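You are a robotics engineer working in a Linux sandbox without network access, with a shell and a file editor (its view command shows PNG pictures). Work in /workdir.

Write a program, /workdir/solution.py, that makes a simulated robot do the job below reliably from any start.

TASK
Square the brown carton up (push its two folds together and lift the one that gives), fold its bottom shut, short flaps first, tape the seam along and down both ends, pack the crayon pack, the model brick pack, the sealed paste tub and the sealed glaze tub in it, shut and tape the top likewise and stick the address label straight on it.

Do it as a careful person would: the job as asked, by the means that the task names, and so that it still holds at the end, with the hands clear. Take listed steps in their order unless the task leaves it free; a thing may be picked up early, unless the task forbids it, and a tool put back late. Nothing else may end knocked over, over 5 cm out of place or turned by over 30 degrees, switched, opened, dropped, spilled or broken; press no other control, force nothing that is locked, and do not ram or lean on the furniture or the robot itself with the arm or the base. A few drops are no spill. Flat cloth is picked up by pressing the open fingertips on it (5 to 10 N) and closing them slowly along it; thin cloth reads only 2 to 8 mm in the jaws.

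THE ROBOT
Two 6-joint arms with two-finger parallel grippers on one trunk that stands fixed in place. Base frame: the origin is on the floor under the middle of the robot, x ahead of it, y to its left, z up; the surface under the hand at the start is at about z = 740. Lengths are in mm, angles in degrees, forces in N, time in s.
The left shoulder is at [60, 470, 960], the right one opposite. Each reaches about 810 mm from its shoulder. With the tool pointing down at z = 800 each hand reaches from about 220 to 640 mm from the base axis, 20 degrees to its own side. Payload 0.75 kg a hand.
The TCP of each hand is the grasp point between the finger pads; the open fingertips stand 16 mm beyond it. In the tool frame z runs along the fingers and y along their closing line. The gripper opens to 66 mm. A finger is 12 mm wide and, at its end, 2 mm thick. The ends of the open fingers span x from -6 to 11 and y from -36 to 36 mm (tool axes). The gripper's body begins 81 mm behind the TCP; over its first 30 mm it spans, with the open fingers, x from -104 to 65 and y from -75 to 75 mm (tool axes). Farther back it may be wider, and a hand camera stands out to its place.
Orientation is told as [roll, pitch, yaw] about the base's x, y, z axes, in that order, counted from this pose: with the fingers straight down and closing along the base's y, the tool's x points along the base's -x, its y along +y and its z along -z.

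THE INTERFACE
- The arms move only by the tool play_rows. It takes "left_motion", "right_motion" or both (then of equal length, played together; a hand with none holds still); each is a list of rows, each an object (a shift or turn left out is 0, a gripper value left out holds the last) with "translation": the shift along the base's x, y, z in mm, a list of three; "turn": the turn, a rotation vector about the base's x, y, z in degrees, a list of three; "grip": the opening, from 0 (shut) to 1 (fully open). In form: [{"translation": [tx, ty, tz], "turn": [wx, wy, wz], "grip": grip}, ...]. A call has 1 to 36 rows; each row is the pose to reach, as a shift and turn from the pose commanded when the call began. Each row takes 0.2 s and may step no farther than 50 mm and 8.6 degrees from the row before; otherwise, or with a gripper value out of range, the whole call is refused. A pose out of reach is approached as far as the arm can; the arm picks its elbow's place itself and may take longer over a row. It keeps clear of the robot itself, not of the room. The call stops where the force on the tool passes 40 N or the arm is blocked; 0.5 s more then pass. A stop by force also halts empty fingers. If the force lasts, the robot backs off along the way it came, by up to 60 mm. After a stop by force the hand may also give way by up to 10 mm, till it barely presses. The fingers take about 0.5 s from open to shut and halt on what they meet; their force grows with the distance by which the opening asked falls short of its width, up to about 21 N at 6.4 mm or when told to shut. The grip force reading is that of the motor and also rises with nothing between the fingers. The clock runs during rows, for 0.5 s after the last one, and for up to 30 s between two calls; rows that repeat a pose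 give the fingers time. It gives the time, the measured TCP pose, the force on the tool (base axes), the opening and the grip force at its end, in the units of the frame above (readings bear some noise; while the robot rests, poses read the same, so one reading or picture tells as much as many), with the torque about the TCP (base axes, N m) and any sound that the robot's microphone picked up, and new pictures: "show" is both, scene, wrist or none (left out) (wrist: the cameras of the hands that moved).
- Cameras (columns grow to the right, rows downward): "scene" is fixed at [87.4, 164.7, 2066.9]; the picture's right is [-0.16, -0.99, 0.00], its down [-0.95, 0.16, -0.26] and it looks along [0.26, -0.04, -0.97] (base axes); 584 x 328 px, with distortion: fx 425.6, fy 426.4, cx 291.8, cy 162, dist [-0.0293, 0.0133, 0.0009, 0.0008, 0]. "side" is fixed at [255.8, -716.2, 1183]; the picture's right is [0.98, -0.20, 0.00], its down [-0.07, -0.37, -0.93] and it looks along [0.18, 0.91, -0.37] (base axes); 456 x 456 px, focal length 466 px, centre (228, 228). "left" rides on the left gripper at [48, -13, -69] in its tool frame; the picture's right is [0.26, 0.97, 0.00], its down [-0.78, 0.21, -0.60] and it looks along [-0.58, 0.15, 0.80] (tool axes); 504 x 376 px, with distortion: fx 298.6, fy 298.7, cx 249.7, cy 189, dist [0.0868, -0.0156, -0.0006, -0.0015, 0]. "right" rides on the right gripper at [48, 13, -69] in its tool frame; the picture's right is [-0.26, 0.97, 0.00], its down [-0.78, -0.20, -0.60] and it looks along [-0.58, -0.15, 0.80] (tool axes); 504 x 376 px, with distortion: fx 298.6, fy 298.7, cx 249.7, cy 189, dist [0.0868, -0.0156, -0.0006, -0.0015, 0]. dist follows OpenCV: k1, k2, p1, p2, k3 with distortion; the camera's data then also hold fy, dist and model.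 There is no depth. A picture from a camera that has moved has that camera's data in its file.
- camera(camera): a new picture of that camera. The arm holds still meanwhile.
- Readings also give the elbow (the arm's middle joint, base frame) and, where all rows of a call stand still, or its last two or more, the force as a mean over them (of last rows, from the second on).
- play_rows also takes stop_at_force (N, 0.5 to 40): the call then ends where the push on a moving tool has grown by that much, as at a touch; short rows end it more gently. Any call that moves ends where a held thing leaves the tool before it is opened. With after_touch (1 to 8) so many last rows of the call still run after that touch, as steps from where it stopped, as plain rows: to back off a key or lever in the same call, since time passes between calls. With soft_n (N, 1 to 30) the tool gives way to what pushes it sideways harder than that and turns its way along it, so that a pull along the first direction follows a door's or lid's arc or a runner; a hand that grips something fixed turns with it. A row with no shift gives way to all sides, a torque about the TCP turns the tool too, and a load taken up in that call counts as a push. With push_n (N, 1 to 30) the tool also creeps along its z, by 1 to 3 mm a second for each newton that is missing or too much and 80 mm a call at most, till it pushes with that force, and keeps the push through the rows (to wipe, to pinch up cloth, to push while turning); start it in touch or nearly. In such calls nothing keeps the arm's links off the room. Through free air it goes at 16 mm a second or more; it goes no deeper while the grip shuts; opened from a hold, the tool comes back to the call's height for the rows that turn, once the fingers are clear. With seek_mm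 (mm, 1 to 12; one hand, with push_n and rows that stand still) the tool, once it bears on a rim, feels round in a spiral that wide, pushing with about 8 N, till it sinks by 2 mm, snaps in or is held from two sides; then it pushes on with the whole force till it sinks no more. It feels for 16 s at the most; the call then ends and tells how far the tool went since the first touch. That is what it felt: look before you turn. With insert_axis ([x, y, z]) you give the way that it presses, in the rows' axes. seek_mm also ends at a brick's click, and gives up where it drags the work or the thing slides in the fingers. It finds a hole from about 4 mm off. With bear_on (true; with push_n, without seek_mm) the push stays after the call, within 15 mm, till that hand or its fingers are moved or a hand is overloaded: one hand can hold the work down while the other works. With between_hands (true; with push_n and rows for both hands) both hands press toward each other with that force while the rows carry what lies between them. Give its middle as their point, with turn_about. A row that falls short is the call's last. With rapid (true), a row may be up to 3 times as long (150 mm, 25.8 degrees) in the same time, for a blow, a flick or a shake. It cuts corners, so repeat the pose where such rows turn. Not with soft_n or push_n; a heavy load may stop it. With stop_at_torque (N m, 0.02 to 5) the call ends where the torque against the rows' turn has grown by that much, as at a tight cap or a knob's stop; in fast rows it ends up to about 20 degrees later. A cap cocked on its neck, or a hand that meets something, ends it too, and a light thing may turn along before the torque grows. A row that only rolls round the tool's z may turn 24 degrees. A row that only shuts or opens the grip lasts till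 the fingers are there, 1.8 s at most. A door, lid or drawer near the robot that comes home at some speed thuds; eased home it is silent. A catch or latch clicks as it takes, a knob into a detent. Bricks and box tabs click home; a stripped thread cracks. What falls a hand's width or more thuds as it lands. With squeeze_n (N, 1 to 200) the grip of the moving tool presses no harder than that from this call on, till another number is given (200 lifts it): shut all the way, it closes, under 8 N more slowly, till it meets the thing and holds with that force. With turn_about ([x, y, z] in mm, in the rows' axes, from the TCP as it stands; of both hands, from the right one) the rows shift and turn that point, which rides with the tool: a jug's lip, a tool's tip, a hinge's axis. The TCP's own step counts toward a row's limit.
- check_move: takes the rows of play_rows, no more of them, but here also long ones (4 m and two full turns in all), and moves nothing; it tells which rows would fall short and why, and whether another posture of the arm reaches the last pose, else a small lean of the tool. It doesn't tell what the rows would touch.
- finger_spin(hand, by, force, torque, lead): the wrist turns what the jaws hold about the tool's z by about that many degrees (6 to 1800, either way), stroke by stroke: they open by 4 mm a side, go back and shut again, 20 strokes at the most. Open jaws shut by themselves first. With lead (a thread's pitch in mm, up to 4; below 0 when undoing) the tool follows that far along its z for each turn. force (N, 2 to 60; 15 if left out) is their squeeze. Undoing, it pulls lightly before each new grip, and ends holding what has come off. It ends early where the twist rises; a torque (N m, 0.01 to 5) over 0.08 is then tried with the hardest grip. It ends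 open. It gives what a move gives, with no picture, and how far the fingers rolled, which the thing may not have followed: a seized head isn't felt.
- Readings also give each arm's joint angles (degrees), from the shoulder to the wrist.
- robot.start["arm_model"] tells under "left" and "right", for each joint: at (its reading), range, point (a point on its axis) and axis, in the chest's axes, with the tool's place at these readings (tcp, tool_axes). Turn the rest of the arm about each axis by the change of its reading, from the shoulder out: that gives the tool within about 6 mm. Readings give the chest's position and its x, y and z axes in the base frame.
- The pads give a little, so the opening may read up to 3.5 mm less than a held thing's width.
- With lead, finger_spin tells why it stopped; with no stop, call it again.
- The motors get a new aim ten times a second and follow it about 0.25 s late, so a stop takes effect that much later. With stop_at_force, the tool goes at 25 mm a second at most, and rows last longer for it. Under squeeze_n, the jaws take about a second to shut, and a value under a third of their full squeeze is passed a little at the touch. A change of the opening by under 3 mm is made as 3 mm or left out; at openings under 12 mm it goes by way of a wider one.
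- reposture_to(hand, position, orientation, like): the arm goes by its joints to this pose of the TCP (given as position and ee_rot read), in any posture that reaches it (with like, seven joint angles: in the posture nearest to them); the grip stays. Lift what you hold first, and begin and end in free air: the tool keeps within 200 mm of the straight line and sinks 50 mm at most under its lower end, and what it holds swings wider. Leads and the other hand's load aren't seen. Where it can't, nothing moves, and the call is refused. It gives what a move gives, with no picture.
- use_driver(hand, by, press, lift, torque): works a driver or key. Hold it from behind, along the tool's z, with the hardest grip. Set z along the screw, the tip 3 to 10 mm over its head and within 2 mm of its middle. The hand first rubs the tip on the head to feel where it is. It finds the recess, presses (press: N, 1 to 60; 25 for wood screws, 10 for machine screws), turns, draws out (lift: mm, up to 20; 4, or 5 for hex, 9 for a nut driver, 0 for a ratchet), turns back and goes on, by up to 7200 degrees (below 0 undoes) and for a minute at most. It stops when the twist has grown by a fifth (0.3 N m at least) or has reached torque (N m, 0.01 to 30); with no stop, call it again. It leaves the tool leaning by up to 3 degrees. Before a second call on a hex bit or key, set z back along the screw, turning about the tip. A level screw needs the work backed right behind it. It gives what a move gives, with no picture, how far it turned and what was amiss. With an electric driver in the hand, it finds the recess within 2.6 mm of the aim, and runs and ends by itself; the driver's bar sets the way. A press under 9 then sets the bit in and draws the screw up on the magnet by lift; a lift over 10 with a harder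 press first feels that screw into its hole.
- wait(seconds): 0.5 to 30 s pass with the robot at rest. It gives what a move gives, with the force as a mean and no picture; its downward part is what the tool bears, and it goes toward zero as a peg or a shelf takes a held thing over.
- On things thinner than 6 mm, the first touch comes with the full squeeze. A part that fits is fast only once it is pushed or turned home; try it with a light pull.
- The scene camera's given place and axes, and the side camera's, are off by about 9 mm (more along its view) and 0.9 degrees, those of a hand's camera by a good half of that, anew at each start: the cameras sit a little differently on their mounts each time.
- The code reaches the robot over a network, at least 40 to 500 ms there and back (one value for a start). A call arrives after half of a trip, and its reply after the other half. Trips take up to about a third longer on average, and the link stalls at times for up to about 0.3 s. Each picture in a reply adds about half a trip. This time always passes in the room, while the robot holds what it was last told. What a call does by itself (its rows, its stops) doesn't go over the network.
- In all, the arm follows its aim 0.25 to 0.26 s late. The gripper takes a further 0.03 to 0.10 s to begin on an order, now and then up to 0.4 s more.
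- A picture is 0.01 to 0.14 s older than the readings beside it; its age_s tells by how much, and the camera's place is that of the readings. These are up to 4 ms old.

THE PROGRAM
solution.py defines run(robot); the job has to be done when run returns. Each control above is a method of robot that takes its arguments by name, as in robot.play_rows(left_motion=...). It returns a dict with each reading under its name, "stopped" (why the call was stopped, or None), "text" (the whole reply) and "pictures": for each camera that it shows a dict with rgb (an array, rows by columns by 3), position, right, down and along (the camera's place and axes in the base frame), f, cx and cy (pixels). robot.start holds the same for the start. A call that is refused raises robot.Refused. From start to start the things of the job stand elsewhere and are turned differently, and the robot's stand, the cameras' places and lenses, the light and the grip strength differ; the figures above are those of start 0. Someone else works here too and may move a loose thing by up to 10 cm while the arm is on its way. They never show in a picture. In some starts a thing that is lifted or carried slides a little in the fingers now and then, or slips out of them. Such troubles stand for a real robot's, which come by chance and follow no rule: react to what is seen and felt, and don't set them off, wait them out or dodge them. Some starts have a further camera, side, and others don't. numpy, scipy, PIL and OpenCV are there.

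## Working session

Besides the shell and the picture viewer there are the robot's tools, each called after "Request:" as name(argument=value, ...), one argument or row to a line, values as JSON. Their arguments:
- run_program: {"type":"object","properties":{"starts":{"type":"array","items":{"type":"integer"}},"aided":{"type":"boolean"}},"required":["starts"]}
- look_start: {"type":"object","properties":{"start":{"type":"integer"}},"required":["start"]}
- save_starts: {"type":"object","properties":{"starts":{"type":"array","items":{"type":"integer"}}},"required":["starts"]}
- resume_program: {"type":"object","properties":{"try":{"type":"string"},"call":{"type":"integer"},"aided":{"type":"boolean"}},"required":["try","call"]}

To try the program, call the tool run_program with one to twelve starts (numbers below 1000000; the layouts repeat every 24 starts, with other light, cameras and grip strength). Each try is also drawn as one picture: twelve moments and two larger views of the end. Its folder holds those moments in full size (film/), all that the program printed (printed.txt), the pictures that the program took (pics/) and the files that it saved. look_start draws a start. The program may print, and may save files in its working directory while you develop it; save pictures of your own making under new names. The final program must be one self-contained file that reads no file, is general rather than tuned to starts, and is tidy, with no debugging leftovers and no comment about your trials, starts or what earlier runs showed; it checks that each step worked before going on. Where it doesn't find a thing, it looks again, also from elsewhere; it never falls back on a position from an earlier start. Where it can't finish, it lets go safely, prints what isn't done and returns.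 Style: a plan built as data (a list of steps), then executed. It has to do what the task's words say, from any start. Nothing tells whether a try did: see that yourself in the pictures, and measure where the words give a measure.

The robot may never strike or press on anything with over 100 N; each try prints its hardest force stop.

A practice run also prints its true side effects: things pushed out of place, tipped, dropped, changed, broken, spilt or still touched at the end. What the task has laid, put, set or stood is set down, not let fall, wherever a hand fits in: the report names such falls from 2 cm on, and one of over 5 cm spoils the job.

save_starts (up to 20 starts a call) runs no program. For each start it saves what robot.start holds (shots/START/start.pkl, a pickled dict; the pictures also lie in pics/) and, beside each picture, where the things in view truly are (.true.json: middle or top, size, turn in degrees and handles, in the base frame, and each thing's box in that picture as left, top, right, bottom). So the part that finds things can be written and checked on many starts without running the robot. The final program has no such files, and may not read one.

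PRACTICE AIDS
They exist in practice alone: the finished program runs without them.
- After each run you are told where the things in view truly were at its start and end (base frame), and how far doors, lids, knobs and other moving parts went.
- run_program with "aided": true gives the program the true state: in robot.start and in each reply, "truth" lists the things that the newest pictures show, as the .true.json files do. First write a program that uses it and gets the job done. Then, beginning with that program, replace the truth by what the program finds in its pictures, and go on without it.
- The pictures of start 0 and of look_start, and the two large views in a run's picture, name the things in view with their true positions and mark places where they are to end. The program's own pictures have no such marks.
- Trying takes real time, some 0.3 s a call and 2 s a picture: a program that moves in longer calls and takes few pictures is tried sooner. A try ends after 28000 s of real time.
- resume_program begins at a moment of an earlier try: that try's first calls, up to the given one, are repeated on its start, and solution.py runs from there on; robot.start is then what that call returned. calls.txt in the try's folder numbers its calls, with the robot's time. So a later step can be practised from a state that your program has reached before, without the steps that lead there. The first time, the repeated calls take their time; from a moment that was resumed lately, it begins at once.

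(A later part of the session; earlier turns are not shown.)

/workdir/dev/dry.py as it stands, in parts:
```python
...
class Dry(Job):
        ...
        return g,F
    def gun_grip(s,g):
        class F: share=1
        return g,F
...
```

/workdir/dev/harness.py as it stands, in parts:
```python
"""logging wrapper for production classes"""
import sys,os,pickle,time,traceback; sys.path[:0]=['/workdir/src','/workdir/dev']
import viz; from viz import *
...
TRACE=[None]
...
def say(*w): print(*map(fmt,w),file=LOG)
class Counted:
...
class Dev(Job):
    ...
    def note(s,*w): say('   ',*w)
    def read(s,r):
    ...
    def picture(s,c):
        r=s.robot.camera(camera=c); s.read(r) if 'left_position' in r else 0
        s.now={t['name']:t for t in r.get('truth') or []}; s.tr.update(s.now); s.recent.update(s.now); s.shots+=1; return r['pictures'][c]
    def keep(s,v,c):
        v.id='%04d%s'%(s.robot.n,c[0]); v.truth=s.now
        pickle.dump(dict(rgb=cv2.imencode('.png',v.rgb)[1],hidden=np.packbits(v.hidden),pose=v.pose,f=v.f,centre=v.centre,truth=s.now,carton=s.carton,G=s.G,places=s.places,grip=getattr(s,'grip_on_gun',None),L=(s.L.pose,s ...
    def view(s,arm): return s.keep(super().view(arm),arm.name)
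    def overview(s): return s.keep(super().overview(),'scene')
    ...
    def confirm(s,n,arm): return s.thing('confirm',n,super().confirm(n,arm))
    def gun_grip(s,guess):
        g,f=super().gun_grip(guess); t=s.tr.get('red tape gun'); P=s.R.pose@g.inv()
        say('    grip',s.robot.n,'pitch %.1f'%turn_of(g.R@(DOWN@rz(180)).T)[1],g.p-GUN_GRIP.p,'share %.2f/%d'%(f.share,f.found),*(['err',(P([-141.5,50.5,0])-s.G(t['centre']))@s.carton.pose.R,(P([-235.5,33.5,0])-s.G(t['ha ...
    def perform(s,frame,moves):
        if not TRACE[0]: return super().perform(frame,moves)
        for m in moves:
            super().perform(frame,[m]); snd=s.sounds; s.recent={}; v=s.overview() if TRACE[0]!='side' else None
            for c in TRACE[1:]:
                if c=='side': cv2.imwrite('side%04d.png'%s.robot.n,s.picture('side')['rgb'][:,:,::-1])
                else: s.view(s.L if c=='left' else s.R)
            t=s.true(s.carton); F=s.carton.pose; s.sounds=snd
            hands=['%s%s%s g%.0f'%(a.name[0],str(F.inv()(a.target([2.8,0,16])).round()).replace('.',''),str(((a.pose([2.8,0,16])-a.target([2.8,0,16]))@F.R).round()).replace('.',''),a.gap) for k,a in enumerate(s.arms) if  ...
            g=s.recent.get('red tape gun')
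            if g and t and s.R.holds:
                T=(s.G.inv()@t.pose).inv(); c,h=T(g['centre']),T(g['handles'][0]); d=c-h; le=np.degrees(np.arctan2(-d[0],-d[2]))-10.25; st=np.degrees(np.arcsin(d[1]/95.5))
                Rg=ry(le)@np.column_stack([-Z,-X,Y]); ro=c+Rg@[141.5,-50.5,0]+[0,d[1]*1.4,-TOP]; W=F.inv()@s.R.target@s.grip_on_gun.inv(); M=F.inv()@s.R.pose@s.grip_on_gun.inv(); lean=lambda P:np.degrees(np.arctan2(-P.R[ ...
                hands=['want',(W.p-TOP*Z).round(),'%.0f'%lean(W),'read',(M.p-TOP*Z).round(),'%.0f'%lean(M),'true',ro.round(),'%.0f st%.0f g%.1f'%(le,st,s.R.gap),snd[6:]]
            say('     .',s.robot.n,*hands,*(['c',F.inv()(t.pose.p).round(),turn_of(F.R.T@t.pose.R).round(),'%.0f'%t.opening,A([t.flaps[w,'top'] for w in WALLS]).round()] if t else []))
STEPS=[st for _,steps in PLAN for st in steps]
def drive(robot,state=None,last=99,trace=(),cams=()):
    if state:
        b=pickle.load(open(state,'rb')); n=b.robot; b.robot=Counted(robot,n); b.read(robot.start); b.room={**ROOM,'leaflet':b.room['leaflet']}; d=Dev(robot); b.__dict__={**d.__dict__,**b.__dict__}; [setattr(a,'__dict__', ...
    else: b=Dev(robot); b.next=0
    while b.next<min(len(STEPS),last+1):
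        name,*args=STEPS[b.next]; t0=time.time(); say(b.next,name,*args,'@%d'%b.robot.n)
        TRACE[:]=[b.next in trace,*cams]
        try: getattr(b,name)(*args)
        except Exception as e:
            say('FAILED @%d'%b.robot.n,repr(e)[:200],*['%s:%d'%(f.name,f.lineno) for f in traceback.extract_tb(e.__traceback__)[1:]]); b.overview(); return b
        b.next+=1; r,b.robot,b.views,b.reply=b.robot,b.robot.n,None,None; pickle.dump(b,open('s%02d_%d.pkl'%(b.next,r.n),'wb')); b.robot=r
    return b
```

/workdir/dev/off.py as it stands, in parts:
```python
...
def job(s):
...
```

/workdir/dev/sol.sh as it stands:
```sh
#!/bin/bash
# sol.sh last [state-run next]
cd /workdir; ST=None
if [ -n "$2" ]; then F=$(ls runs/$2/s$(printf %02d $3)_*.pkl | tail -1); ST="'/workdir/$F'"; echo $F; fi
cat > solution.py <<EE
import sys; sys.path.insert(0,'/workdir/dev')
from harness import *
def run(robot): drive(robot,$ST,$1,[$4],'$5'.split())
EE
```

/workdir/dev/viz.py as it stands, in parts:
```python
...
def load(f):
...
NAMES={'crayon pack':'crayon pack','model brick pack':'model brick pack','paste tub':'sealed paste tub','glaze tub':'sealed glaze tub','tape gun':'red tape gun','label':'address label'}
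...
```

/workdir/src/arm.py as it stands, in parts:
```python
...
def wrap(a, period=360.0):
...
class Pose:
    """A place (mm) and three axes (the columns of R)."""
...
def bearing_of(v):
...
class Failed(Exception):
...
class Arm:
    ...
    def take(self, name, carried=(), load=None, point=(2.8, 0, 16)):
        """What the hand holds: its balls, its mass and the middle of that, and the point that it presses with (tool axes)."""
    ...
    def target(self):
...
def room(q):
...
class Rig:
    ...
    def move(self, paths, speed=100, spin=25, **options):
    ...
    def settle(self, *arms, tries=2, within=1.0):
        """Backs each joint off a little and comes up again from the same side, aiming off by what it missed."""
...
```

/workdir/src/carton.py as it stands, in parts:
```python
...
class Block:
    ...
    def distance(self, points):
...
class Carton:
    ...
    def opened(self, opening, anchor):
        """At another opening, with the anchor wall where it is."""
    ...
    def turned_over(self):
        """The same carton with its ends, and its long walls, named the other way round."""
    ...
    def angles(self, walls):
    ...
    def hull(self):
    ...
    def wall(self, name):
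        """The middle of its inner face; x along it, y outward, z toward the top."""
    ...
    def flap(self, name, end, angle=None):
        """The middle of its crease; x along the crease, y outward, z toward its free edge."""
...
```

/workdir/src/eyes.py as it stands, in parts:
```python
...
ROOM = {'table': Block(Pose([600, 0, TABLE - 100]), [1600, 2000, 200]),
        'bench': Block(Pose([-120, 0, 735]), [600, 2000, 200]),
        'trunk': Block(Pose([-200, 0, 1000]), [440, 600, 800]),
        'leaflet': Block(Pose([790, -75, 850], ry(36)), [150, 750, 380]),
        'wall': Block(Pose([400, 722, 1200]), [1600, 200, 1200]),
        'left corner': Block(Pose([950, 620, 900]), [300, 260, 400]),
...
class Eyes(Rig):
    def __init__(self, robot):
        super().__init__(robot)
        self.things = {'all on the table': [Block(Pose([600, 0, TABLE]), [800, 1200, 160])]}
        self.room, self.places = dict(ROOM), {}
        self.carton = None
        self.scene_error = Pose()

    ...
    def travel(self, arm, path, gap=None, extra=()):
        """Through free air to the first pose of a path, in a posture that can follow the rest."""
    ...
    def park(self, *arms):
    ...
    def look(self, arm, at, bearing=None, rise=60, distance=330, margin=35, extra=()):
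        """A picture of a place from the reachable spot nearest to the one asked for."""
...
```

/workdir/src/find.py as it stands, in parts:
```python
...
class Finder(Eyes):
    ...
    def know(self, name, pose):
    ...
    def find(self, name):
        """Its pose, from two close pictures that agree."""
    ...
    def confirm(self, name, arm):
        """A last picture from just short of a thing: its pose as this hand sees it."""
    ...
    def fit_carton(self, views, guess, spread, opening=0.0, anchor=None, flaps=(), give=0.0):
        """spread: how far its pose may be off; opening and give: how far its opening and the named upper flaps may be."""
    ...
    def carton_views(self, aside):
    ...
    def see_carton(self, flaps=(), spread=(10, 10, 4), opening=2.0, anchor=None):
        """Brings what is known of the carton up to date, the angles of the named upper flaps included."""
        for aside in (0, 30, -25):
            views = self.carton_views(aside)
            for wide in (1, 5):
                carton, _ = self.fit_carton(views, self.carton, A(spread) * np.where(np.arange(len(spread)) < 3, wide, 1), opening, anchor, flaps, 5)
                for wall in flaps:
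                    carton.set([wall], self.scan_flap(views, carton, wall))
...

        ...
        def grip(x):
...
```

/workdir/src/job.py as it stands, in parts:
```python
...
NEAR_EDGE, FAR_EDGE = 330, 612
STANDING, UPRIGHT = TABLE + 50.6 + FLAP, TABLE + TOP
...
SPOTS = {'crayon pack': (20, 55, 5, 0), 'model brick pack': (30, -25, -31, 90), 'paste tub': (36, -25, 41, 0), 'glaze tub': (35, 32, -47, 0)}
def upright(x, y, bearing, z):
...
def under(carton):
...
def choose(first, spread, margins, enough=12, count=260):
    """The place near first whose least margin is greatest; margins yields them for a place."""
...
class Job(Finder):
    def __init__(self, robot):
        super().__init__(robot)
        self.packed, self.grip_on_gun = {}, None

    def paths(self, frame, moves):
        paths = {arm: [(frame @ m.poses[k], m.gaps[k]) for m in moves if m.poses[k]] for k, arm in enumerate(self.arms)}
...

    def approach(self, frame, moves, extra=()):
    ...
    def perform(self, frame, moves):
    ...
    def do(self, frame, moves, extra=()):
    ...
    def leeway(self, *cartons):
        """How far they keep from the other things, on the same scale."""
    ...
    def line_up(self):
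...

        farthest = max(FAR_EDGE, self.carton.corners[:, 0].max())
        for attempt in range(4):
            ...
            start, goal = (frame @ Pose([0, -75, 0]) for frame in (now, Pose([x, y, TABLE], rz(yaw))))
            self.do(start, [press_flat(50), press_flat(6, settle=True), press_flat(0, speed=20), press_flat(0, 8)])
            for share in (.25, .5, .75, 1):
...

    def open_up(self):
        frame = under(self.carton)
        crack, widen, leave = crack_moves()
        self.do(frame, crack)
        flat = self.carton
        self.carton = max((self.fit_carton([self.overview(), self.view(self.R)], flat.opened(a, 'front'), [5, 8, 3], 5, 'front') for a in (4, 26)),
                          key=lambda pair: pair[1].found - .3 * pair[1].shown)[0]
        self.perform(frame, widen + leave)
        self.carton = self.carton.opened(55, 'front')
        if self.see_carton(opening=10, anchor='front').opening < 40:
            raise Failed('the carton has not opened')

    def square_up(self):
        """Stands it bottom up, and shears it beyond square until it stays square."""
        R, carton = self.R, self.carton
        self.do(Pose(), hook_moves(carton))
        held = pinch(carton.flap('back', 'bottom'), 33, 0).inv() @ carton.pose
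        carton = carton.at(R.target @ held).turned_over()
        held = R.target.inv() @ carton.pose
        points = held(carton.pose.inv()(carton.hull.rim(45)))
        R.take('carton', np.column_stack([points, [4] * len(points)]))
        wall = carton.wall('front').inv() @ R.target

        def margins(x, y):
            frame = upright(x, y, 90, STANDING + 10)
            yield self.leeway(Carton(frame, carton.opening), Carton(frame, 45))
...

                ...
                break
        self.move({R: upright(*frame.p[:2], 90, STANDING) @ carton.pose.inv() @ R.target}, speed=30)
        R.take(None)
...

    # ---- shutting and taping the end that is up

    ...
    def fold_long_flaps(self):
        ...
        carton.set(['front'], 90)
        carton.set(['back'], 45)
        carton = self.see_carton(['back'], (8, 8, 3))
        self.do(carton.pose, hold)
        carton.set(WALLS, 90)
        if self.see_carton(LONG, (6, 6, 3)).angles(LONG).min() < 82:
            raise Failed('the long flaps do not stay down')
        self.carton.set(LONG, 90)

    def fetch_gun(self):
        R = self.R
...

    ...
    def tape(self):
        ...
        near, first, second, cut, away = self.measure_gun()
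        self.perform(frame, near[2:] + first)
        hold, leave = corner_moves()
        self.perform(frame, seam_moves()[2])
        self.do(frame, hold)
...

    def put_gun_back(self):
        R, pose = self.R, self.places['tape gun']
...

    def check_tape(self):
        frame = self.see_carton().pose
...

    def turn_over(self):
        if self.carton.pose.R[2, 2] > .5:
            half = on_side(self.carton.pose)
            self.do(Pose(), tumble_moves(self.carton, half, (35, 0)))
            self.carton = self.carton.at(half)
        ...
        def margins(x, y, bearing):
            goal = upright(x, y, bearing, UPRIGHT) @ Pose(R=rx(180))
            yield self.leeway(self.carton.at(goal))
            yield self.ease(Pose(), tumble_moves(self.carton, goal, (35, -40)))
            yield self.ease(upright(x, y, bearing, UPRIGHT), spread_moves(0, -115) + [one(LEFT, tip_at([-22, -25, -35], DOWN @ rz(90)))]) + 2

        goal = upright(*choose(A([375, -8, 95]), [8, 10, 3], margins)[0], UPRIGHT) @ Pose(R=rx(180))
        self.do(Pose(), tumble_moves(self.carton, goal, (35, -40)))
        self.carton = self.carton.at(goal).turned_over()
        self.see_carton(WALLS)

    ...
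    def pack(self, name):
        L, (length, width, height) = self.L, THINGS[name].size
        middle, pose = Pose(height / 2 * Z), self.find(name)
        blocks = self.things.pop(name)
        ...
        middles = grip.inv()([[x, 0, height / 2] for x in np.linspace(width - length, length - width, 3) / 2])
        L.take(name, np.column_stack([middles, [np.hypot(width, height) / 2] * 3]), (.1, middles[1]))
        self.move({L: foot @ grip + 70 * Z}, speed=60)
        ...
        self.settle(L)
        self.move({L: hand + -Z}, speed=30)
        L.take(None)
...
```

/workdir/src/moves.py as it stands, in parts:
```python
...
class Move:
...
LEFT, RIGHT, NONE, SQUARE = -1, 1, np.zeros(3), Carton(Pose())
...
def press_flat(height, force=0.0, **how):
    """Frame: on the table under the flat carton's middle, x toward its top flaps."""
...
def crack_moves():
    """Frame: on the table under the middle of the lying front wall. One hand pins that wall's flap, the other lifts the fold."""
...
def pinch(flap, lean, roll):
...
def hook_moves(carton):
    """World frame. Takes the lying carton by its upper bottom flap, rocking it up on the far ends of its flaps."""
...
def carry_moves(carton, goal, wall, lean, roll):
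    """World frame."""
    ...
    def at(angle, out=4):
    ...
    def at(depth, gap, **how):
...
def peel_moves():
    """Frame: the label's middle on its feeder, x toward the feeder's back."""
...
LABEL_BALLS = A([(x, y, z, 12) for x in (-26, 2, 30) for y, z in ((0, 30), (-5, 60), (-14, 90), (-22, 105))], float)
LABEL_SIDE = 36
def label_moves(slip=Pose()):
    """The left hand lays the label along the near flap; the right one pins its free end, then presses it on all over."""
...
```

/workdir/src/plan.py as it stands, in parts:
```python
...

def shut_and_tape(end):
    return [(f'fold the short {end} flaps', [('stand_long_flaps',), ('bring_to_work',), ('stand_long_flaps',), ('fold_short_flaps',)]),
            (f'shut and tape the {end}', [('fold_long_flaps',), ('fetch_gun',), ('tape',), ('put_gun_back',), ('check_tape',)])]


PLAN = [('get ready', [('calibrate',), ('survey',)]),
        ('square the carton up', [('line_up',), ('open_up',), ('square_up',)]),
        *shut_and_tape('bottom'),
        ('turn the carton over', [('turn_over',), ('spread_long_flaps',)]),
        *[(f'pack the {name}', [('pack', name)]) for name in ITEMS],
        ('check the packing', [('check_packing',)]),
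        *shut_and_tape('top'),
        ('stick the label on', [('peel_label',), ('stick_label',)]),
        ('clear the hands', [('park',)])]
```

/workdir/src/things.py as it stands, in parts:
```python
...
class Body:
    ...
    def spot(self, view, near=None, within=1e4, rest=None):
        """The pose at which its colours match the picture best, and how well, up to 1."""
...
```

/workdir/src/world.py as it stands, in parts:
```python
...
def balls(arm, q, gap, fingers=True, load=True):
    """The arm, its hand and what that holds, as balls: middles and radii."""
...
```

View /workdir/m.png

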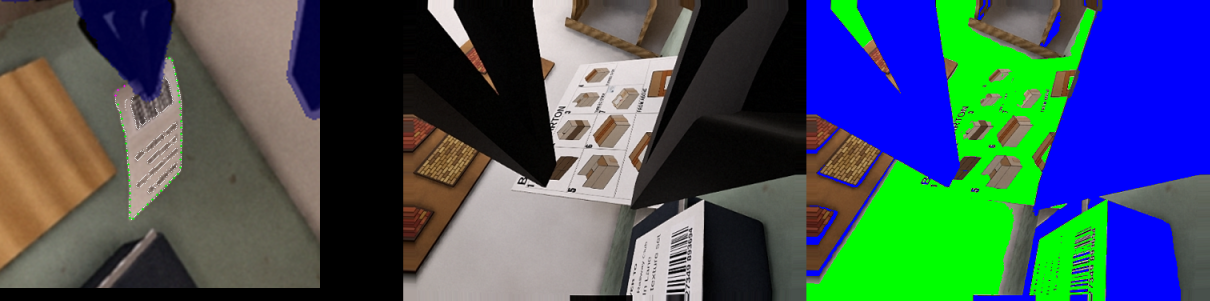

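```bash
cd /workdir && cat > dev/ed.py <<'E'
def sub(f,a,b,n=1):
    p='/workdir/'+(f if '/' in f else 'src/'+f); s=open(p).read(); assert s.count(a)>=1,(f,a[:60]); open(p,'w').write(s.replace(a,b) if n==0 else s.replace(a,b,n))
def cut(f,a,b,new):
    """replace from the start of a up to (not including) b; b None = end"""
    p='/workdir/'+(f if '/' in f else 'src/'+f); s=open(p).read(); i=s.index(a); j=len(s) if b is None else s.index(b,i); open(p,'w').write(s[:i]+new+s[j:])
E
python3 - <<'E'
import sys; sys.path.insert(0,'/workdir/dev')
from ed import *
sub('job.py',"self.packed, self.grip_on_gun = {}, None","self.packed, self.grips = {}, {}")
sub('job.py',"self.grip_on_gun","self.grips['tape gun']",0)
sub('eyes.py',"        self.carton = None\n","        self.carton, self.taped = None, False\n")
sub('job.py','''        farthest = max(FAR_EDGE''','''        if self.carton.opening > 40:
            return
        farthest = max(FAR_EDGE''')
sub('job.py','press_flat(50), press_flat(6, settle','press_flat(80), press_flat(6, settle')
cut('job.py','    def open_up(self):','        held = R.target.inv() @ carton.pose','''    def open_up(self):
        if self.carton.opening > 40:
            return
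        frame = under(self.carton)
        crack, widen, leave = crack_moves()
        self.do(frame, crack)
        flat, views = self.carton, [self.overview(), self.view(self.R)]
        fits = [self.fit_carton(views, flat.opened(a, 'front'), [5, 8, 3], 5, 'front') for a in (4, 26)]
        self.note('crack', *[(round(c.opening), round(f.found), f.shown) for c, f in fits])
        if max(fits, key=lambda pair: pair[1].found - .3 * pair[1].shown)[0].opening < 15:
            raise Failed('the fold has not given')
        self.perform(frame, widen + leave)
        self.carton = self.carton.opened(55, 'front')
        if self.see_carton(opening=10, anchor='front').opening < 40:
            raise Failed('the carton has not opened')

    def square_up(self):
        """Stands it bottom up, and shears it beyond square until it stays square."""
        R, carton = self.R, self.carton
        if carton.pose.R[2, 2] > .5:
            self.do(Pose(), carry_moves(carton, carton.pose, 'front', 33, 180)[:3])
        else:
            self.do(Pose(), hook_moves(carton))
            carton = carton.at(R.target @ pinch(carton.flap('back', 'bottom'), 33, 0).inv() @ carton.pose).turned_over()
''')
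sub('job.py','''        wall = carton.wall('front').inv() @ R.target

        def margins(x, y):''','''        wall = carton.wall('front').inv() @ R.target
        self.check_hold(R, BOARD)

        def margins(x, y):''')
cut('job.py','''        self.move({R: upright(*frame.p[:2], 90, STANDING) @''','    # ---- shutting','''        self.set_carton_down()
        if abs(self.see_carton(opening=4).opening - 90) > 5:
            raise Failed('the carton is not square')

    def set_carton_down(self):
        R, pose = self.R, self.carton.pose
        goal = upright(*pose.p[:2], 90, STANDING)
        self.move({R: goal @ pose.inv() @ R.target}, speed=30)
        R.take(None)
        self.grip({R: 30})
        self.move({R: R.target @ Pose([0, 0, -60])})
        self.carton = self.carton.at(goal)

''')
cut('job.py',"        carton = self.see_carton(['back'], (8, 8, 3))","    def fetch_gun",'''        carton = self.see_carton(['back'], (8, 8, 3))
        self.do(carton.pose, hold)
        carton.set(WALLS, 90)
        if self.see_carton(LONG, (6, 6, 3)).angles(LONG).min() < 82:
            raise Failed('the long flaps do not stay down')
        self.carton.set(LONG, 90)

''')
sub('job.py',"        self.perform(frame, near[2:] + first)\n","        self.perform(frame, near[2:] + first)\n        self.taped = True\n")
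cut('job.py','    def put_gun_back','    def check_tape','''    def put_back(self, name):
        arm, pose = next(arm for arm in self.arms if arm.holds == name), self.places[name]
        hand = pose @ self.grips[name]
        self.travel(arm, [hand + 80 * Z, hand])
        self.move({arm: hand + 25 * Z}, speed=50)
        self.move({arm: hand}, speed=20)
        arm.take(None)
        self.grip({arm: min(66, arm.gap + 30)})
        self.move({arm: hand + 110 * Z})
        self.know(name, pose)

''')
sub('job.py','''    def turn_over(self):
''','''    def turn_over(self):
        if not self.taped:
            return
''')
sub('job.py','''            yield self.leeway(self.carton.at(goal))
''','''            yield self.leeway(self.carton.at(goal))
            yield self.carton.at(goal).hull.distance(grippers) / 2 + 2
''')
sub('job.py','''        goal = upright(*choose(A([375, -8, 95])''','''        grippers = np.vstack([self.places[name]([[0, y, 100] for y in (-78, 0, 78)]) for name in ITEMS if 'pack' in name])
        goal = upright(*choose(A([375, -8, 95])''')
sub('job.py','''        self.carton = self.carton.at(goal).turned_over()
''','''        self.carton, self.taped = self.carton.at(goal).turned_over(), False
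''')
sub('job.py','''        L, (length, width, height) = self.L, THINGS[name].size
        middle, pose''','''        if name in self.grips and self.note_packed(name):
            return
        L, (length, width, height) = self.L, THINGS[name].size
        middle, pose''')
sub('job.py','''        L.take(name, np.column_stack''','''        self.places[name], self.grips[name] = foot @ middle, middle.inv() @ grip
        L.take(name, np.column_stack''')
cut('job.py','''        self.move({L: hand + -Z}, speed=30)''',None,'''        self.move({L: hand + -Z}, speed=30, persist=0)
        L.take(None)
        self.grip({L: width + 6})
        self.move({L: hand + 135 * Z}, speed=60)
        self.see_carton()
        if not self.note_packed(name):
            raise Failed(f'the {name} is not in the carton')

    def note_packed(self, name):
        pose = self.see_in_carton(name)
        if pose:
            self.packed[name] = pose
        return pose

    def check_hold(self, arm, width):
        if not max(.8, width - 6) < arm.gap < width + 3:
            raise Failed(f'the {arm.holds} is not in the hand')

    # ---- the label

    def peel_label(self):
        if self.L.holds:
            return
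        reach, pull = peel_moves()
        frame = self.find('label')
        self.approach(frame, reach + pull)
        self.settle(self.L)
        self.confirm('label', self.L)
        self.perform(frame, reach[1:] + pull)
        self.grips['label'] = reach[-1].poses[0]
        self.L.take('label', LABEL_BALLS)

    def stick_label(self):
        L, frame = self.L, self.see_carton().pose
        self.do(frame, label_moves()[0][:2])
        slip, fit = self.label_slip(self.look(self.R, L.pose([0, -10, 60]), bearing_of(-frame.R[:, 0]), 45, 300))
        if fit.share < .5:
            L.take(None)
            raise Failed('the label is not in the hand')
        lay, pin, press = label_moves(slip)
        self.perform(frame, lay[1:])
        L.take(None)
        self.do(frame, pin)
        self.park(L)
        self.perform(frame, press)

    def check_label(self):
        frame = self.see_carton().pose
        view = self.look(self.R, frame([0, LABEL_SIDE, TOP]), rise=75, distance=280)
        pose, _ = STUCK_LABEL.spot(view, frame.p, 110, Pose((frame.p[2] + TOP) * Z))
        pose, fit = STUCK_LABEL.fit([view], pose, [4, 4, 4])
        pose = frame.inv() @ pose
        self.note('label', pose.p, wrap(bearing_of(pose.R[:, 0]), 180), fit.share)
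        if fit.share < .5 or abs(wrap(bearing_of(pose.R[:, 0]), 180)) > 6 or abs(pose.p[1]) > 44:
            raise Failed('the label does not lie straight on the top')

    # ---- after a mishap

    def withdraw(self, arm):
        """Out of whatever the hand is at, with what it means to hold."""
        if arm.holds != 'label' and arm.gap < 1:
            arm.take(None)
        if arm.holds == 'carton':
            return self.set_carton_down()
        if not arm.holds and 1 < arm.gap < 40:
            self.grip({arm: min(66, arm.gap + 30)}, forces={arm: NONE})
        way = Z if arm.holds else -arm.target.R[:, 2]
        for length in (70, 35, 10):
            if self.carton and self.carton.hull.distance(balls(arm, arm.goal, arm.gap)[0]) < 30:
                try:
                    return self.move({arm: arm.target + length * way}, forces={arm: NONE}, speed=40)
                except Unreachable:
                    continue

    def clear_hands(self, keep=()):
        for arm in (self.R, self.L):
            self.withdraw(arm)
        self.park()
        for arm in self.arms:
            if arm.holds and arm.holds not in keep:
                self.put_back(arm.holds)
        self.park()

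    def recover(self):
        self.clear_hands(keep=['label'])
        if self.carton:
            self.see_carton(WALLS if self.carton.pose.R[2, 2] > .5 else (), opening=10)
''')
sub('find.py','''        for aside in (0, 30, -25):
            views = self.carton_views(aside)''','''        flaps = () if self.taped else flaps
        for aside in (0, 30, -25):
            views = self.carton_views(aside)''')
sub('job.py',"        carton.set(['back'], 45)\n","        carton.set(['back'], 90 if self.taped else 45)\n")
cut('plan.py','def shut_and_tape',None,'''def shut_and_tape(end):
    return [(f'fold the short {end} flaps', [('stand_long_flaps',), ('bring_to_work',), ('stand_long_flaps',), ('fold_short_flaps',)]),
            (f'shut and tape the {end}', [('fold_long_flaps',), ('fetch_gun',), ('tape',), ('put_back', 'tape gun'), ('check_tape',)])]


PLAN = [('get ready', [('calibrate',), ('survey',)]),
        ('square the carton up', [('line_up',), ('open_up',), ('square_up',)]),
        *shut_and_tape('bottom'),
        ('turn the carton over', [('turn_over',), ('spread_long_flaps',)]),
        *[(f'pack the {name}', [('pack', name)]) for name in ITEMS],
        *shut_and_tape('top'),
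        ('stick the label on', [('peel_label',), ('stick_label',)]),
        ('get the label straight', [('check_label',)]),
        ('clear the hands', [('park',)])]
TRIES = 4


def attempt(job, steps):
    """Works through some steps, and tells whether all of them succeeded."""
    for name, *arguments in steps:
        try:
            job.step(name, *arguments)
        except (Failed, job.robot.Refused) as trouble:
            print(f'{name}: {trouble}')
            return False
    return True


def carry_out(job, plan):
    for number, (_, steps) in enumerate(plan):
        if not any(attempt(job, [('recover',)] * (again > 0) + steps) for again in range(TRIES)):
            any(attempt(job, [('clear_hands',)]) for _ in range(TRIES))
            print('Not done:', '; '.join(what for what, _ in plan[number:]))
            return
    print('The carton is packed, taped and labelled.')


def run(robot):
    carry_out(Job(robot), PLAN)
''')
sub('job.py','''    def paths(self, frame, moves):''','''    def step(self, name, *arguments):
        getattr(self, name)(*arguments)

    def paths(self, frame, moves):''')
# harness
sub('dev/harness.py',"grip=getattr(s,'grip_on_gun',None)","grip=dict(s.grips)")
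sub('dev/harness.py',"s.grip_on_gun","s.grips['tape gun']",0)
sub('dev/harness.py',"s.now={t['name']:t for t in r.get('truth') or []}; s.tr.update","""s.now={t['name']:t for t in r.get('truth') or []}
        for k,n in NAMES.items():
            if n in s.now and n in s.tr and k not in [a.holds for a in s.arms] and k not in s.grips and np.linalg.norm(A(s.now[n]['centre'])-s.tr[n]['centre'])>8: say('    MOVED',s.robot.n,k,s.tr[n]['centre'],s.now[n]['centre'],s.now[n]['yaw']-s.tr[n]['yaw'])
        s.tr.update""")
sub('dev/harness.py',"    def gun_grip(s,guess):","""    def label_slip(s,v):
        P,f=super().label_slip(v); say('    slip',v.id,f.x,'%.2f/%d'%(f.share,f.found)); return P,f
    def see_in_carton(s,n):
        P=super().see_in_carton(n); t=s.tr.get(NAMES[n]); say('    in carton',s.robot.n,P and P.p.round(),*([s.carton.pose.inv()(s.G(t['centre'])).round(),t.get('tilt')] if t and s.G else [])); return P
    def check_hold(s,a,w):
        if a.holds in ITEMS:
            s.view(a); t=s.now.get(NAMES[a.holds]); H=a.pose@s.grips[a.holds].inv()
            say('    hold',s.robot.n,a.gap,*([H.inv()(s.G(t['centre'])).round(),t.get('tilt')] if t and s.G else []))
        super().check_hold(a,w)
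    def step(s,name,*args):
        k=next((i for i in range(FIRST[s.stage],len(STEPS)) if STEPS[i]==(name,*args) and i>=s.next),None) if name not in('recover','clear_hands') else None
        if name=='recover': s.next=FIRST[s.stage]; s.skip=0
        if k is not None and k<s.skip: s.next=k+1; return
        if k is not None and k>s.last: raise KeyboardInterrupt
        say(k,name,*args,'@%d'%s.robot.n); TRACE[:]=[k in s.trace,*s.cams]
        try: super().step(name,*args)
        except Exception as e:
            say('FAILED @%d'%s.robot.n,repr(e)[:200],*['%s:%d'%(f.name,f.lineno) for f in traceback.extract_tb(e.__traceback__)[2:]]); s.overview()
            s.fails+=1
            if s.fails>s.patience: raise KeyboardInterrupt
            raise
        if k is not None:
            s.next=k+1; s.stage=max(i for i,f in enumerate(FIRST) if f<=s.next); r,s.robot,s.views,s.reply=s.robot,s.robot.n,None,None; pickle.dump(s,open('s%02d_%d.pkl'%(s.next,r.n),'wb')); s.robot=r
    def gun_grip(s,guess):""")
cut('dev/harness.py','def drive(',None,'''FIRST=list(np.cumsum([0]+[len(st) for _,st in PLAN]))
def drive(robot,state=None,last=99,trace=(),cams=(),patience=6):
    if state:
        b=pickle.load(open(state,'rb')); n=b.robot; b.robot=Counted(robot,n); b.read(robot.start); b.room={**ROOM,'leaflet':b.room['leaflet']}; d=Dev(robot); b.__dict__={**d.__dict__,**b.__dict__}; [setattr(a,'__dict__',{**e.__dict__,**a.__dict__}) for a,e in zip(b.arms,d.arms)]
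    else: b=Dev(robot); b.next=b.stage=0
    b.skip,b.next,b.last,b.trace,b.cams,b.fails,b.patience=b.next,FIRST[b.stage],last,trace,cams,0,patience
    try: carry_out(b,PLAN[b.stage:])
    except KeyboardInterrupt: pass
    return b
''')
sub('dev/dry.py',"    def gun_grip(s,g):","""    def see_in_carton(s,n): s.look(s.L,s.carton.pose.p,rise=88,distance=300); return Pose([*SPOTS[n][1:3],FLOOR+THINGS[n].size[2]/2],rz(SPOTS[n][3]))
    def check_hold(s,*a): pass
    def check_label(s): pass
    def label_slip(s,v):
        class F: share=1
        return Pose(),F
    def gun_grip(s,g):""")
E
OMP_NUM_THREADS=1 python3 dev/dry.py 10 > tmp/o1.txt 2>&1 & OMP_NUM_THREADS=1 python3 dev/dry.py 9; wait; cat tmp/o1.txt; dev/sol.sh 99; python3 -c "import solution"
```

```text
9 25s 600 [486.  -9.   7.] 8 | [485.  -9.   5.] 7 | [437. -62.] 11 | [ 411. -134.  113.] 7 | put_back:-3 r330 table | [363.  -8.  97.] 2 | stand_long_flaps:-3 l238 arm | [ 412. -127.  114.] 6
10 23s 601 [492.  -5.  -2.] 9 | [496.  -1.  -2.] 9 | [429. -49.] 12 | [ 411. -134.  113.] 7 | put_back:-3 r330 table | [350.  -6.  95.] 3 | turn_over:3 l372 paste tub | stand_long_flaps:-3 l238 arm | [ 412. -127.  114.] 6
```

Request:
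run_program(
  starts=[100,101,106,112],
  aided=true,
)

```text
start 100: the program ran to its end; ended at 1095 s after 578 calls; force stops 0; side effects: none; picture: runs/088_start100/film.png
truly, at the start (base frame, mm): crayon pack middle [407.0, 268.0, 758.0], turned -95.0 degrees; brown carton inside top [444.0, -47.0, 818.0], turned -95.0 degrees; model brick pack middle [489.0, 171.0, 765.0], turned -95.0 degrees; sealed paste tub middle [498.0, 280.0, 768.0], turned -95.0 degrees; sealed glaze tub middle [397.0, 161.0, 767.0], turned -95.0 degrees; address label middle [612.0, 302.0, 815.0], turned -73.0 degrees; brown carton front bottom flap middle [400.0, -44.0, 742.0], turned to 0.0 degrees (shut 90.0, open 0.0); brown carton left bottom flap middle [407.0, -9.0, 748.0], turned to 0.0 degrees (shut 90.0, open 0.0); brown carton back bottom flap middle [388.0, -193.0, 751.0], turned to 0.0 degrees (shut 90.0, open 0.0); brown carton left wall middle [491.0, -16.0, 748.0], turned to 2.0 degrees (shut 90.0, open 0.0); order parts board middle [448.0, 224.0, 744.0], turned -95.0 degrees; brown carton right bottom flap middle [389.0, -229.0, 744.0], turned to -0.0 degrees (shut 90.0, open 0.0); brown carton back wall middle [477.0, -200.0, 751.0], turned to 178.0 degrees (shut 90.0, open 0.0); label feeder middle [636.0, 310.0, 777.0], turned -73.0 degrees; brown carton right wall middle [474.0, -235.0, 744.0], turned to 2.0 degrees (shut 90.0, open 0.0); brown carton left top flap middle [576.0, -23.0, 748.0], turned to 0.0 degrees (shut 90.0, open 0.0)
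truly, at the end (base frame, mm): brown carton middle [453.0, -75.0, 866.0], turned -91.0 degrees; crayon pack middle [415.0, 305.0, 758.0], turned -95.0 degrees; brown carton inside top [529.0, -76.0, 911.0], turned -91.0 degrees; model brick pack middle [496.0, 207.0, 765.0], turned -95.0 degrees; sealed paste tub middle [506.0, 317.0, 768.0], turned -95.0 degrees; sealed glaze tub middle [405.0, 197.0, 767.0], turned -95.0 degrees; address label middle [612.0, 302.0, 815.0], turned -73.0 degrees; brown carton right wall middle [528.0, -190.0, 866.0], turned to 88.0 degrees (shut 90.0, open 0.0); brown carton right bottom flap middle [530.0, -152.0, 913.0], turned to 90.2 degrees (shut 90.0, open 0.0); order parts board middle [456.0, 262.0, 744.0], turned -95.0 degrees; brown carton front bottom flap middle [463.0, -75.0, 954.0], turned to 16.2 degrees (shut 90.0, open 0.0); red tape gun middle [565.0, -400.0, 769.0], turned -6.0 degrees; brown carton right top flap middle [528.0, -190.0, 782.0], turned to -0.0 degrees (shut 90.0, open 0.0); folded t-shirt middle [520.0, -663.0, 771.0], turned -89.0 degrees; folded t-shirt middle [529.0, -658.0, 750.0], turned -91.0 degrees
truly, parts that move: brown carton front bottom flap turns from 90 (shut) to 0 (open) degrees: 0 at the start, -2.2 to 34.2 on the way, 16.2 at the end; brown carton left bottom flap turns from 90 (shut) to 0 (open) degrees: 0 at the start, -0.8 to 154.7 on the way, 93.1 at the end; brown carton back bottom flap turns from 90 (shut) to 0 (open) degrees: 0 at the start, -4.4 to 90.5 on the way, 53.2 at the end; brown carton left wall turns from 90 (shut) to 0 (open) degrees: 2 at the start, 2 to 135 on the way, 88 at the end; brown carton right bottom flap turns from 90 (shut) to 0 (open) degrees: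 -0 at the start, -0 to 155.1 on the way, 90.2 at the end; brown carton back wall turns from 90 (shut) to 0 (open) degrees: 178 at the start, 45 to 178 on the way, 92 at the end; brown carton right wall turns from 90 (shut) to 0 (open) degrees: 2 at the start, 2 to 135 on the way, 88 at the end; brown carton left top flap turns from 90 (shut) to 0 (open) degrees: 0 at the start, 0 to 0 on the way, 0 at the end
open_up: the carton has not opened
open_up: the carton has not opened
fold_long_flaps: the long flaps do not stay down
fold_long_flaps: the left arm cannot reach
fold_long_flaps: the right arm cannot reach
fold_long_flaps: the right arm cannot reach
Not done: shut and tape the bottom; turn the carton over; pack the crayon pack; pack the model brick pack; pack the paste tub; pack the glaze tub; fold the short top flaps; shut and tape the top; stick the label on; get the label straight; clear the hands

start 101: the program ran to its end; ended at 643 s after 377 calls; force stops 0; side effects: none; picture: runs/088_start101/film.png
truly, at the start (base frame, mm): brown carton middle [346.0, -54.0, 742.0], turned -76.0 degrees; crayon pack middle [301.0, 293.0, 758.0], turned -91.0 degrees; brown carton inside top [303.0, -65.0, 818.0], turned -76.0 degrees; model brick pack middle [390.0, 202.0, 765.0], turned -91.0 degrees; sealed paste tub middle [391.0, 312.0, 768.0], turned -91.0 degrees; sealed glaze tub middle [299.0, 185.0, 767.0], turned -91.0 degrees; address label middle [498.0, 278.0, 815.0], turned -90.0 degrees; brown carton left bottom flap middle [255.0, -41.0, 748.0], turned to 0.0 degrees (shut 90.0, open 0.0); brown carton left wall middle [337.0, -20.0, 748.0], turned to 2.0 degrees (shut 90.0, open 0.0); brown carton front bottom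 flap middle [260.0, -76.0, 742.0], turned to 0.0 degrees (shut 90.0, open 0.0); brown carton left top flap middle [419.0, 1.0, 748.0], turned to 0.0 degrees (shut 90.0, open 0.0); brown carton front top flap middle [432.0, -32.0, 742.0], turned to 0.0 degrees (shut 90.0, open 0.0); order parts board middle [345.0, 252.0, 744.0], turned -91.0 degrees; brown carton back bottom flap middle [297.0, -221.0, 751.0], turned to 0.0 degrees (shut 90.0, open 0.0); brown carton back wall middle [383.0, -199.0, 751.0], turned to 178.0 degrees (shut 90.0, open 0.0); label feeder middle [524.0, 278.0, 777.0], turned -90.0 degrees
truly, at the end (base frame, mm): brown carton middle [487.0, 26.0, 742.0], turned -89.0 degrees; crayon pack middle [301.0, 295.0, 758.0], turned -90.0 degrees; brown carton inside top [442.0, 25.0, 818.0], turned -89.0 degrees; model brick pack middle [390.0, 204.0, 765.0], turned -90.0 degrees; sealed paste tub middle [391.0, 314.0, 768.0], turned -90.0 degrees; sealed glaze tub middle [300.0, 186.0, 767.0], turned -90.0 degrees; address label middle [498.0, 278.0, 815.0], turned -90.0 degrees; red tape gun middle [484.0, -373.0, 769.0], turned 1.0 degrees; order parts board middle [345.0, 255.0, 744.0], turned -90.0 degrees; folded t-shirt middle [420.0, -663.0, 771.0], turned -89.0 degrees; label feeder middle [524.0, 278.0, 777.0], turned -90.0 degrees; folded t-shirt middle [428.0, -658.0, 750.0], turned -91.0 degrees; brown carton right bottom flap middle [405.0, -161.0, 749.0], turned to 0.5 degrees (shut 90.0, open 0.0); brown carton back bottom flap middle [401.0, -125.0, 759.0], turned to -0.1 degrees (shut 90.0, open 0.0); brown carton right wall middle [490.0, -159.0, 748.0], turned to 5.1 degrees (shut 90.0, open 0.0)
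truly, parts that move: brown carton left bottom flap turns from 90 (shut) to 0 (open) degrees: 0 at the start, -0.4 to 0.7 on the way, 0.3 at the end; brown carton left wall turns from 90 (shut) to 0 (open) degrees: 2 at the start, 2 to 94.9 on the way, 5.1 at the end; brown carton front bottom flap turns from 90 (shut) to 0 (open) degrees: 0 at the start, -2.1 to 0.2 on the way, 0.1 at the end; brown carton left top flap turns from 90 (shut) to 0 (open) degrees: 0 at the start, 0 to 0 on the way, -0 at the end; brown carton front top flap turns from 90 (shut) to 0 (open) degrees: 0 at the start, 0 to 1 on the way, 0.4 at the end; brown carton back bottom flap turns from 90 (shut) to 0 (open) degrees: 0 at the start, -1.6 to 0 on the way, -0.1 at the end; brown carton back wall turns from 90 (shut) to 0 (open) degrees: 178 at the start, 85.1 to 178 on the way, 174.9 at the end; brown carton right bottom flap turns from 90 (shut) to 0 (open) degrees: -0 at the start, -0 to 7.2 on the way, 0.5 at the end
open_up: the carton has not opened
open_up: the carton has not opened
line_up: the carton does not show as expected
recover: the carton does not show as expected
Not done: square the carton up; fold the short bottom flaps; shut and tape the bottom; turn the carton over; pack the crayon pack; pack the model brick pack; pack the paste tub; pack the glaze tub; fold the short top flaps; shut and tape the top; stick the label on; get the label straight; clear the hands

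start 106: the program ran to its end; ended at 1109 s after 589 calls; force stops 0; side effects: none; picture: runs/088_start106/film.png
truly, at the start (base frame, mm): brown carton middle [499.0, -20.0, 742.0], turned -82.0 degrees; crayon pack middle [422.0, 173.0, 758.0], turned 0.0 degrees; brown carton inside top [454.0, -26.0, 818.0], turned -82.0 degrees; model brick pack middle [512.0, 263.0, 765.0], turned 0.0 degrees; sealed paste tub middle [402.0, 263.0, 768.0], turned 0.0 degrees; sealed glaze tub middle [530.0, 173.0, 767.0], turned 0.0 degrees; address label middle [624.0, 297.0, 815.0], turned -92.0 degrees; brown carton front bottom flap middle [411.0, -32.0, 742.0], turned to 0.0 degrees (shut 90.0, open 0.0); brown carton left bottom flap middle [410.0, 3.0, 748.0], turned to 0.0 degrees (shut 90.0, open 0.0); brown carton back bottom flap middle [431.0, -181.0, 751.0], turned to 0.0 degrees (shut 90.0, open 0.0); order parts board middle [462.0, 218.0, 744.0], turned 0.0 degrees; brown carton left wall middle [494.0, 15.0, 748.0], turned to 2.0 degrees (shut 90.0, open 0.0); brown carton right bottom flap middle [440.0, -215.0, 744.0], turned to -0.0 degrees (shut 90.0, open 0.0); brown carton back wall middle [519.0, -168.0, 751.0], turned to 178.0 degrees (shut 90.0, open 0.0); brown carton left top flap middle [578.0, 27.0, 748.0], turned to 0.0 degrees (shut 90.0, open 0.0); brown carton front top flap middle [587.0, -8.0, 742.0], turned to 0.0 degrees (shut 90.0, open 0.0)
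truly, at the end (base frame, mm): brown carton middle [366.0, -178.0, 866.0], turned -15.0 degrees; crayon pack middle [422.0, 175.0, 758.0], turned 0.0 degrees; brown carton inside top [386.0, -104.0, 911.0], turned -15.0 degrees; model brick pack middle [512.0, 265.0, 765.0], turned 0.0 degrees; sealed paste tub middle [402.0, 265.0, 768.0], turned 0.0 degrees; sealed glaze tub middle [530.0, 174.0, 767.0], turned 0.0 degrees; address label middle [624.0, 297.0, 815.0], turned -92.0 degrees; brown carton left bottom flap middle [309.0, -90.0, 951.0], turned to 0.7 degrees (shut 90.0, open 0.0); brown carton front bottom flap middle [365.0, -179.0, 955.0], turned to -1.2 degrees (shut 90.0, open 0.0); brown carton back bottom flap middle [466.0, -62.0, 955.0], turned to 0.1 degrees (shut 90.0, open 0.0); brown carton left wall middle [309.0, -90.0, 866.0], turned to 63.6 degrees (shut 90.0, open 0.0); brown carton right bottom flap middle [523.0, -150.0, 951.0], turned to 1.1 degrees (shut 90.0, open 0.0); brown carton back wall middle [466.0, -62.0, 866.0], turned to 116.4 degrees (shut 90.0, open 0.0); brown carton left top flap middle [309.0, -90.0, 782.0], turned to -0.0 degrees (shut 90.0, open 0.0); brown carton front top flap middle [366.0, -178.0, 778.0], turned to 0.1 degrees (shut 90.0, open 0.0); brown carton right wall middle [524.0, -151.0, 866.0], turned to 63.6 degrees (shut 90.0, open 0.0)
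truly, parts that move: brown carton front bottom flap turns from 90 (shut) to 0 (open) degrees: 0 at the start, -2.4 to 0.1 on the way, -1.2 at the end; brown carton left bottom flap turns from 90 (shut) to 0 (open) degrees: 0 at the start, 0 to 7 on the way, 0.7 at the end; brown carton back bottom flap turns from 90 (shut) to 0 (open) degrees: 0 at the start, -2.9 to 1.7 on the way, 0.1 at the end; brown carton left wall turns from 90 (shut) to 0 (open) degrees: 2 at the start, 2 to 135 on the way, 63.6 at the end; brown carton right bottom flap turns from 90 (shut) to 0 (open) degrees: -0 at the start, -0 to 6.6 on the way, 1.1 at the end; brown carton back wall turns from 90 (shut) to 0 (open) degrees: 178 at the start, 45 to 178 on the way, 116.4 at the end; brown carton left top flap turns from 90 (shut) to 0 (open) degrees: 0 at the start, 0 to 0 on the way, -0 at the end; brown carton front top flap turns from 90 (shut) to 0 (open) degrees: 0 at the start, -0.8 to 1.1 on the way, 0.1 at the end
open_up: the carton has not opened
square_up: right
square_up: right
fold_short_flaps: the carton does not show as expected
recover: the carton does not show as expected
recover: the carton does not show as expected

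start 112: the program ran to its end; ended at 703 s after 437 calls; force stops 0; side effects: none; picture: runs/088_start112/film.png
truly, at the start (base frame, mm): brown carton middle [389.0, 39.0, 742.0], turned -68.0 degrees; crayon pack middle [297.0, 344.0, 758.0], turned -87.0 degrees; brown carton inside top [347.0, 23.0, 818.0], turned -68.0 degrees; model brick pack middle [391.0, 258.0, 765.0], turned -87.0 degrees; sealed paste tub middle [386.0, 368.0, 768.0], turned -87.0 degrees; sealed glaze tub middle [302.0, 236.0, 767.0], turned -87.0 degrees; address label middle [517.0, 331.0, 815.0], turned -108.0 degrees; brown carton left bottom flap middle [297.0, 41.0, 748.0], turned to 0.0 degrees (shut 90.0, open 0.0); brown carton front bottom flap middle [306.0, 7.0, 742.0], turned to 0.0 degrees (shut 90.0, open 0.0); brown carton left wall middle [376.0, 72.0, 748.0], turned to 2.0 degrees (shut 90.0, open 0.0); brown carton back bottom flap middle [361.0, -133.0, 751.0], turned to 0.0 degrees (shut 90.0, open 0.0); brown carton left top flap middle [455.0, 103.0, 748.0], turned to 0.0 degrees (shut 90.0, open 0.0); brown carton back wall middle [444.0, -100.0, 751.0], turned to 178.0 degrees (shut 90.0, open 0.0); brown carton front top flap middle [471.0, 72.0, 742.0], turned to 0.0 degrees (shut 90.0, open 0.0); brown carton right bottom flap middle [378.0, -164.0, 744.0], turned to -0.0 degrees (shut 90.0, open 0.0); brown carton back top flap middle [527.0, -67.0, 751.0], turned to 0.0 degrees (shut 90.0, open 0.0)
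truly, at the end (base frame, mm): brown carton middle [533.0, 130.0, 742.0], turned -91.0 degrees; crayon pack middle [293.0, 369.0, 758.0], turned -80.0 degrees; brown carton inside top [489.0, 130.0, 818.0], turned -91.0 degrees; model brick pack middle [396.0, 295.0, 765.0], turned -81.0 degrees; sealed paste tub middle [379.0, 403.0, 768.0], turned -81.0 degrees; sealed glaze tub middle [310.0, 262.0, 767.0], turned -80.0 degrees; address label middle [517.0, 331.0, 815.0], turned -108.0 degrees; order parts board middle [344.0, 337.0, 744.0], turned -80.0 degrees; red tape gun middle [419.0, -319.0, 769.0], turned 16.0 degrees; folded t-shirt middle [420.0, -613.0, 771.0], turned -89.0 degrees; folded t-shirt middle [429.0, -608.0, 750.0], turned -91.0 degrees; label feeder middle [542.0, 323.0, 777.0], turned -108.0 degrees; brown carton left bottom flap middle [449.0, 167.0, 756.0], turned to -0.6 degrees (shut 90.0, open 0.0)
truly, parts that move: brown carton left bottom flap turns from 90 (shut) to 0 (open) degrees: 0 at the start, -0.7 to 0.4 on the way, -0.6 at the end; brown carton front bottom flap turns from 90 (shut) to 0 (open) degrees: 0 at the start, -1.7 to 1.2 on the way, 1.2 at the end; brown carton left wall turns from 90 (shut) to 0 (open) degrees: 2 at the start, 2 to 76.5 on the way, 7.8 at the end; brown carton back bottom flap turns from 90 (shut) to 0 (open) degrees: 0 at the start, -1.5 to 0.2 on the way, -0.9 at the end; brown carton left top flap turns from 90 (shut) to 0 (open) degrees: 0 at the start, -0.1 to 0 on the way, -0.1 at the end; brown carton back wall turns from 90 (shut) to 0 (open) degrees: 178 at the start, 103.5 to 178 on the way, 172.2 at the end; brown carton front top flap turns from 90 (shut) to 0 (open) degrees: 0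 at the start, 0 to 1.4 on the way, 0.7 at the end; brown carton right bottom flap turns from 90 (shut) to 0 (open) degrees: -0 at the start, -0 to 6.7 on the way, 0.8 at the end
open_up: the carton has not opened
line_up: the carton does not show as expected
open_up: the fold has not given
open_up: the carton does not show as expected
Not done: square the carton up; fold the short bottom flaps; shut and tape the bottom; turn the carton over; pack the crayon pack; pack the model brick pack; pack the paste tub; pack the glaze tub; fold the short top flaps; shut and tape the top; stick the label on; get the label straight; clear the hands
```

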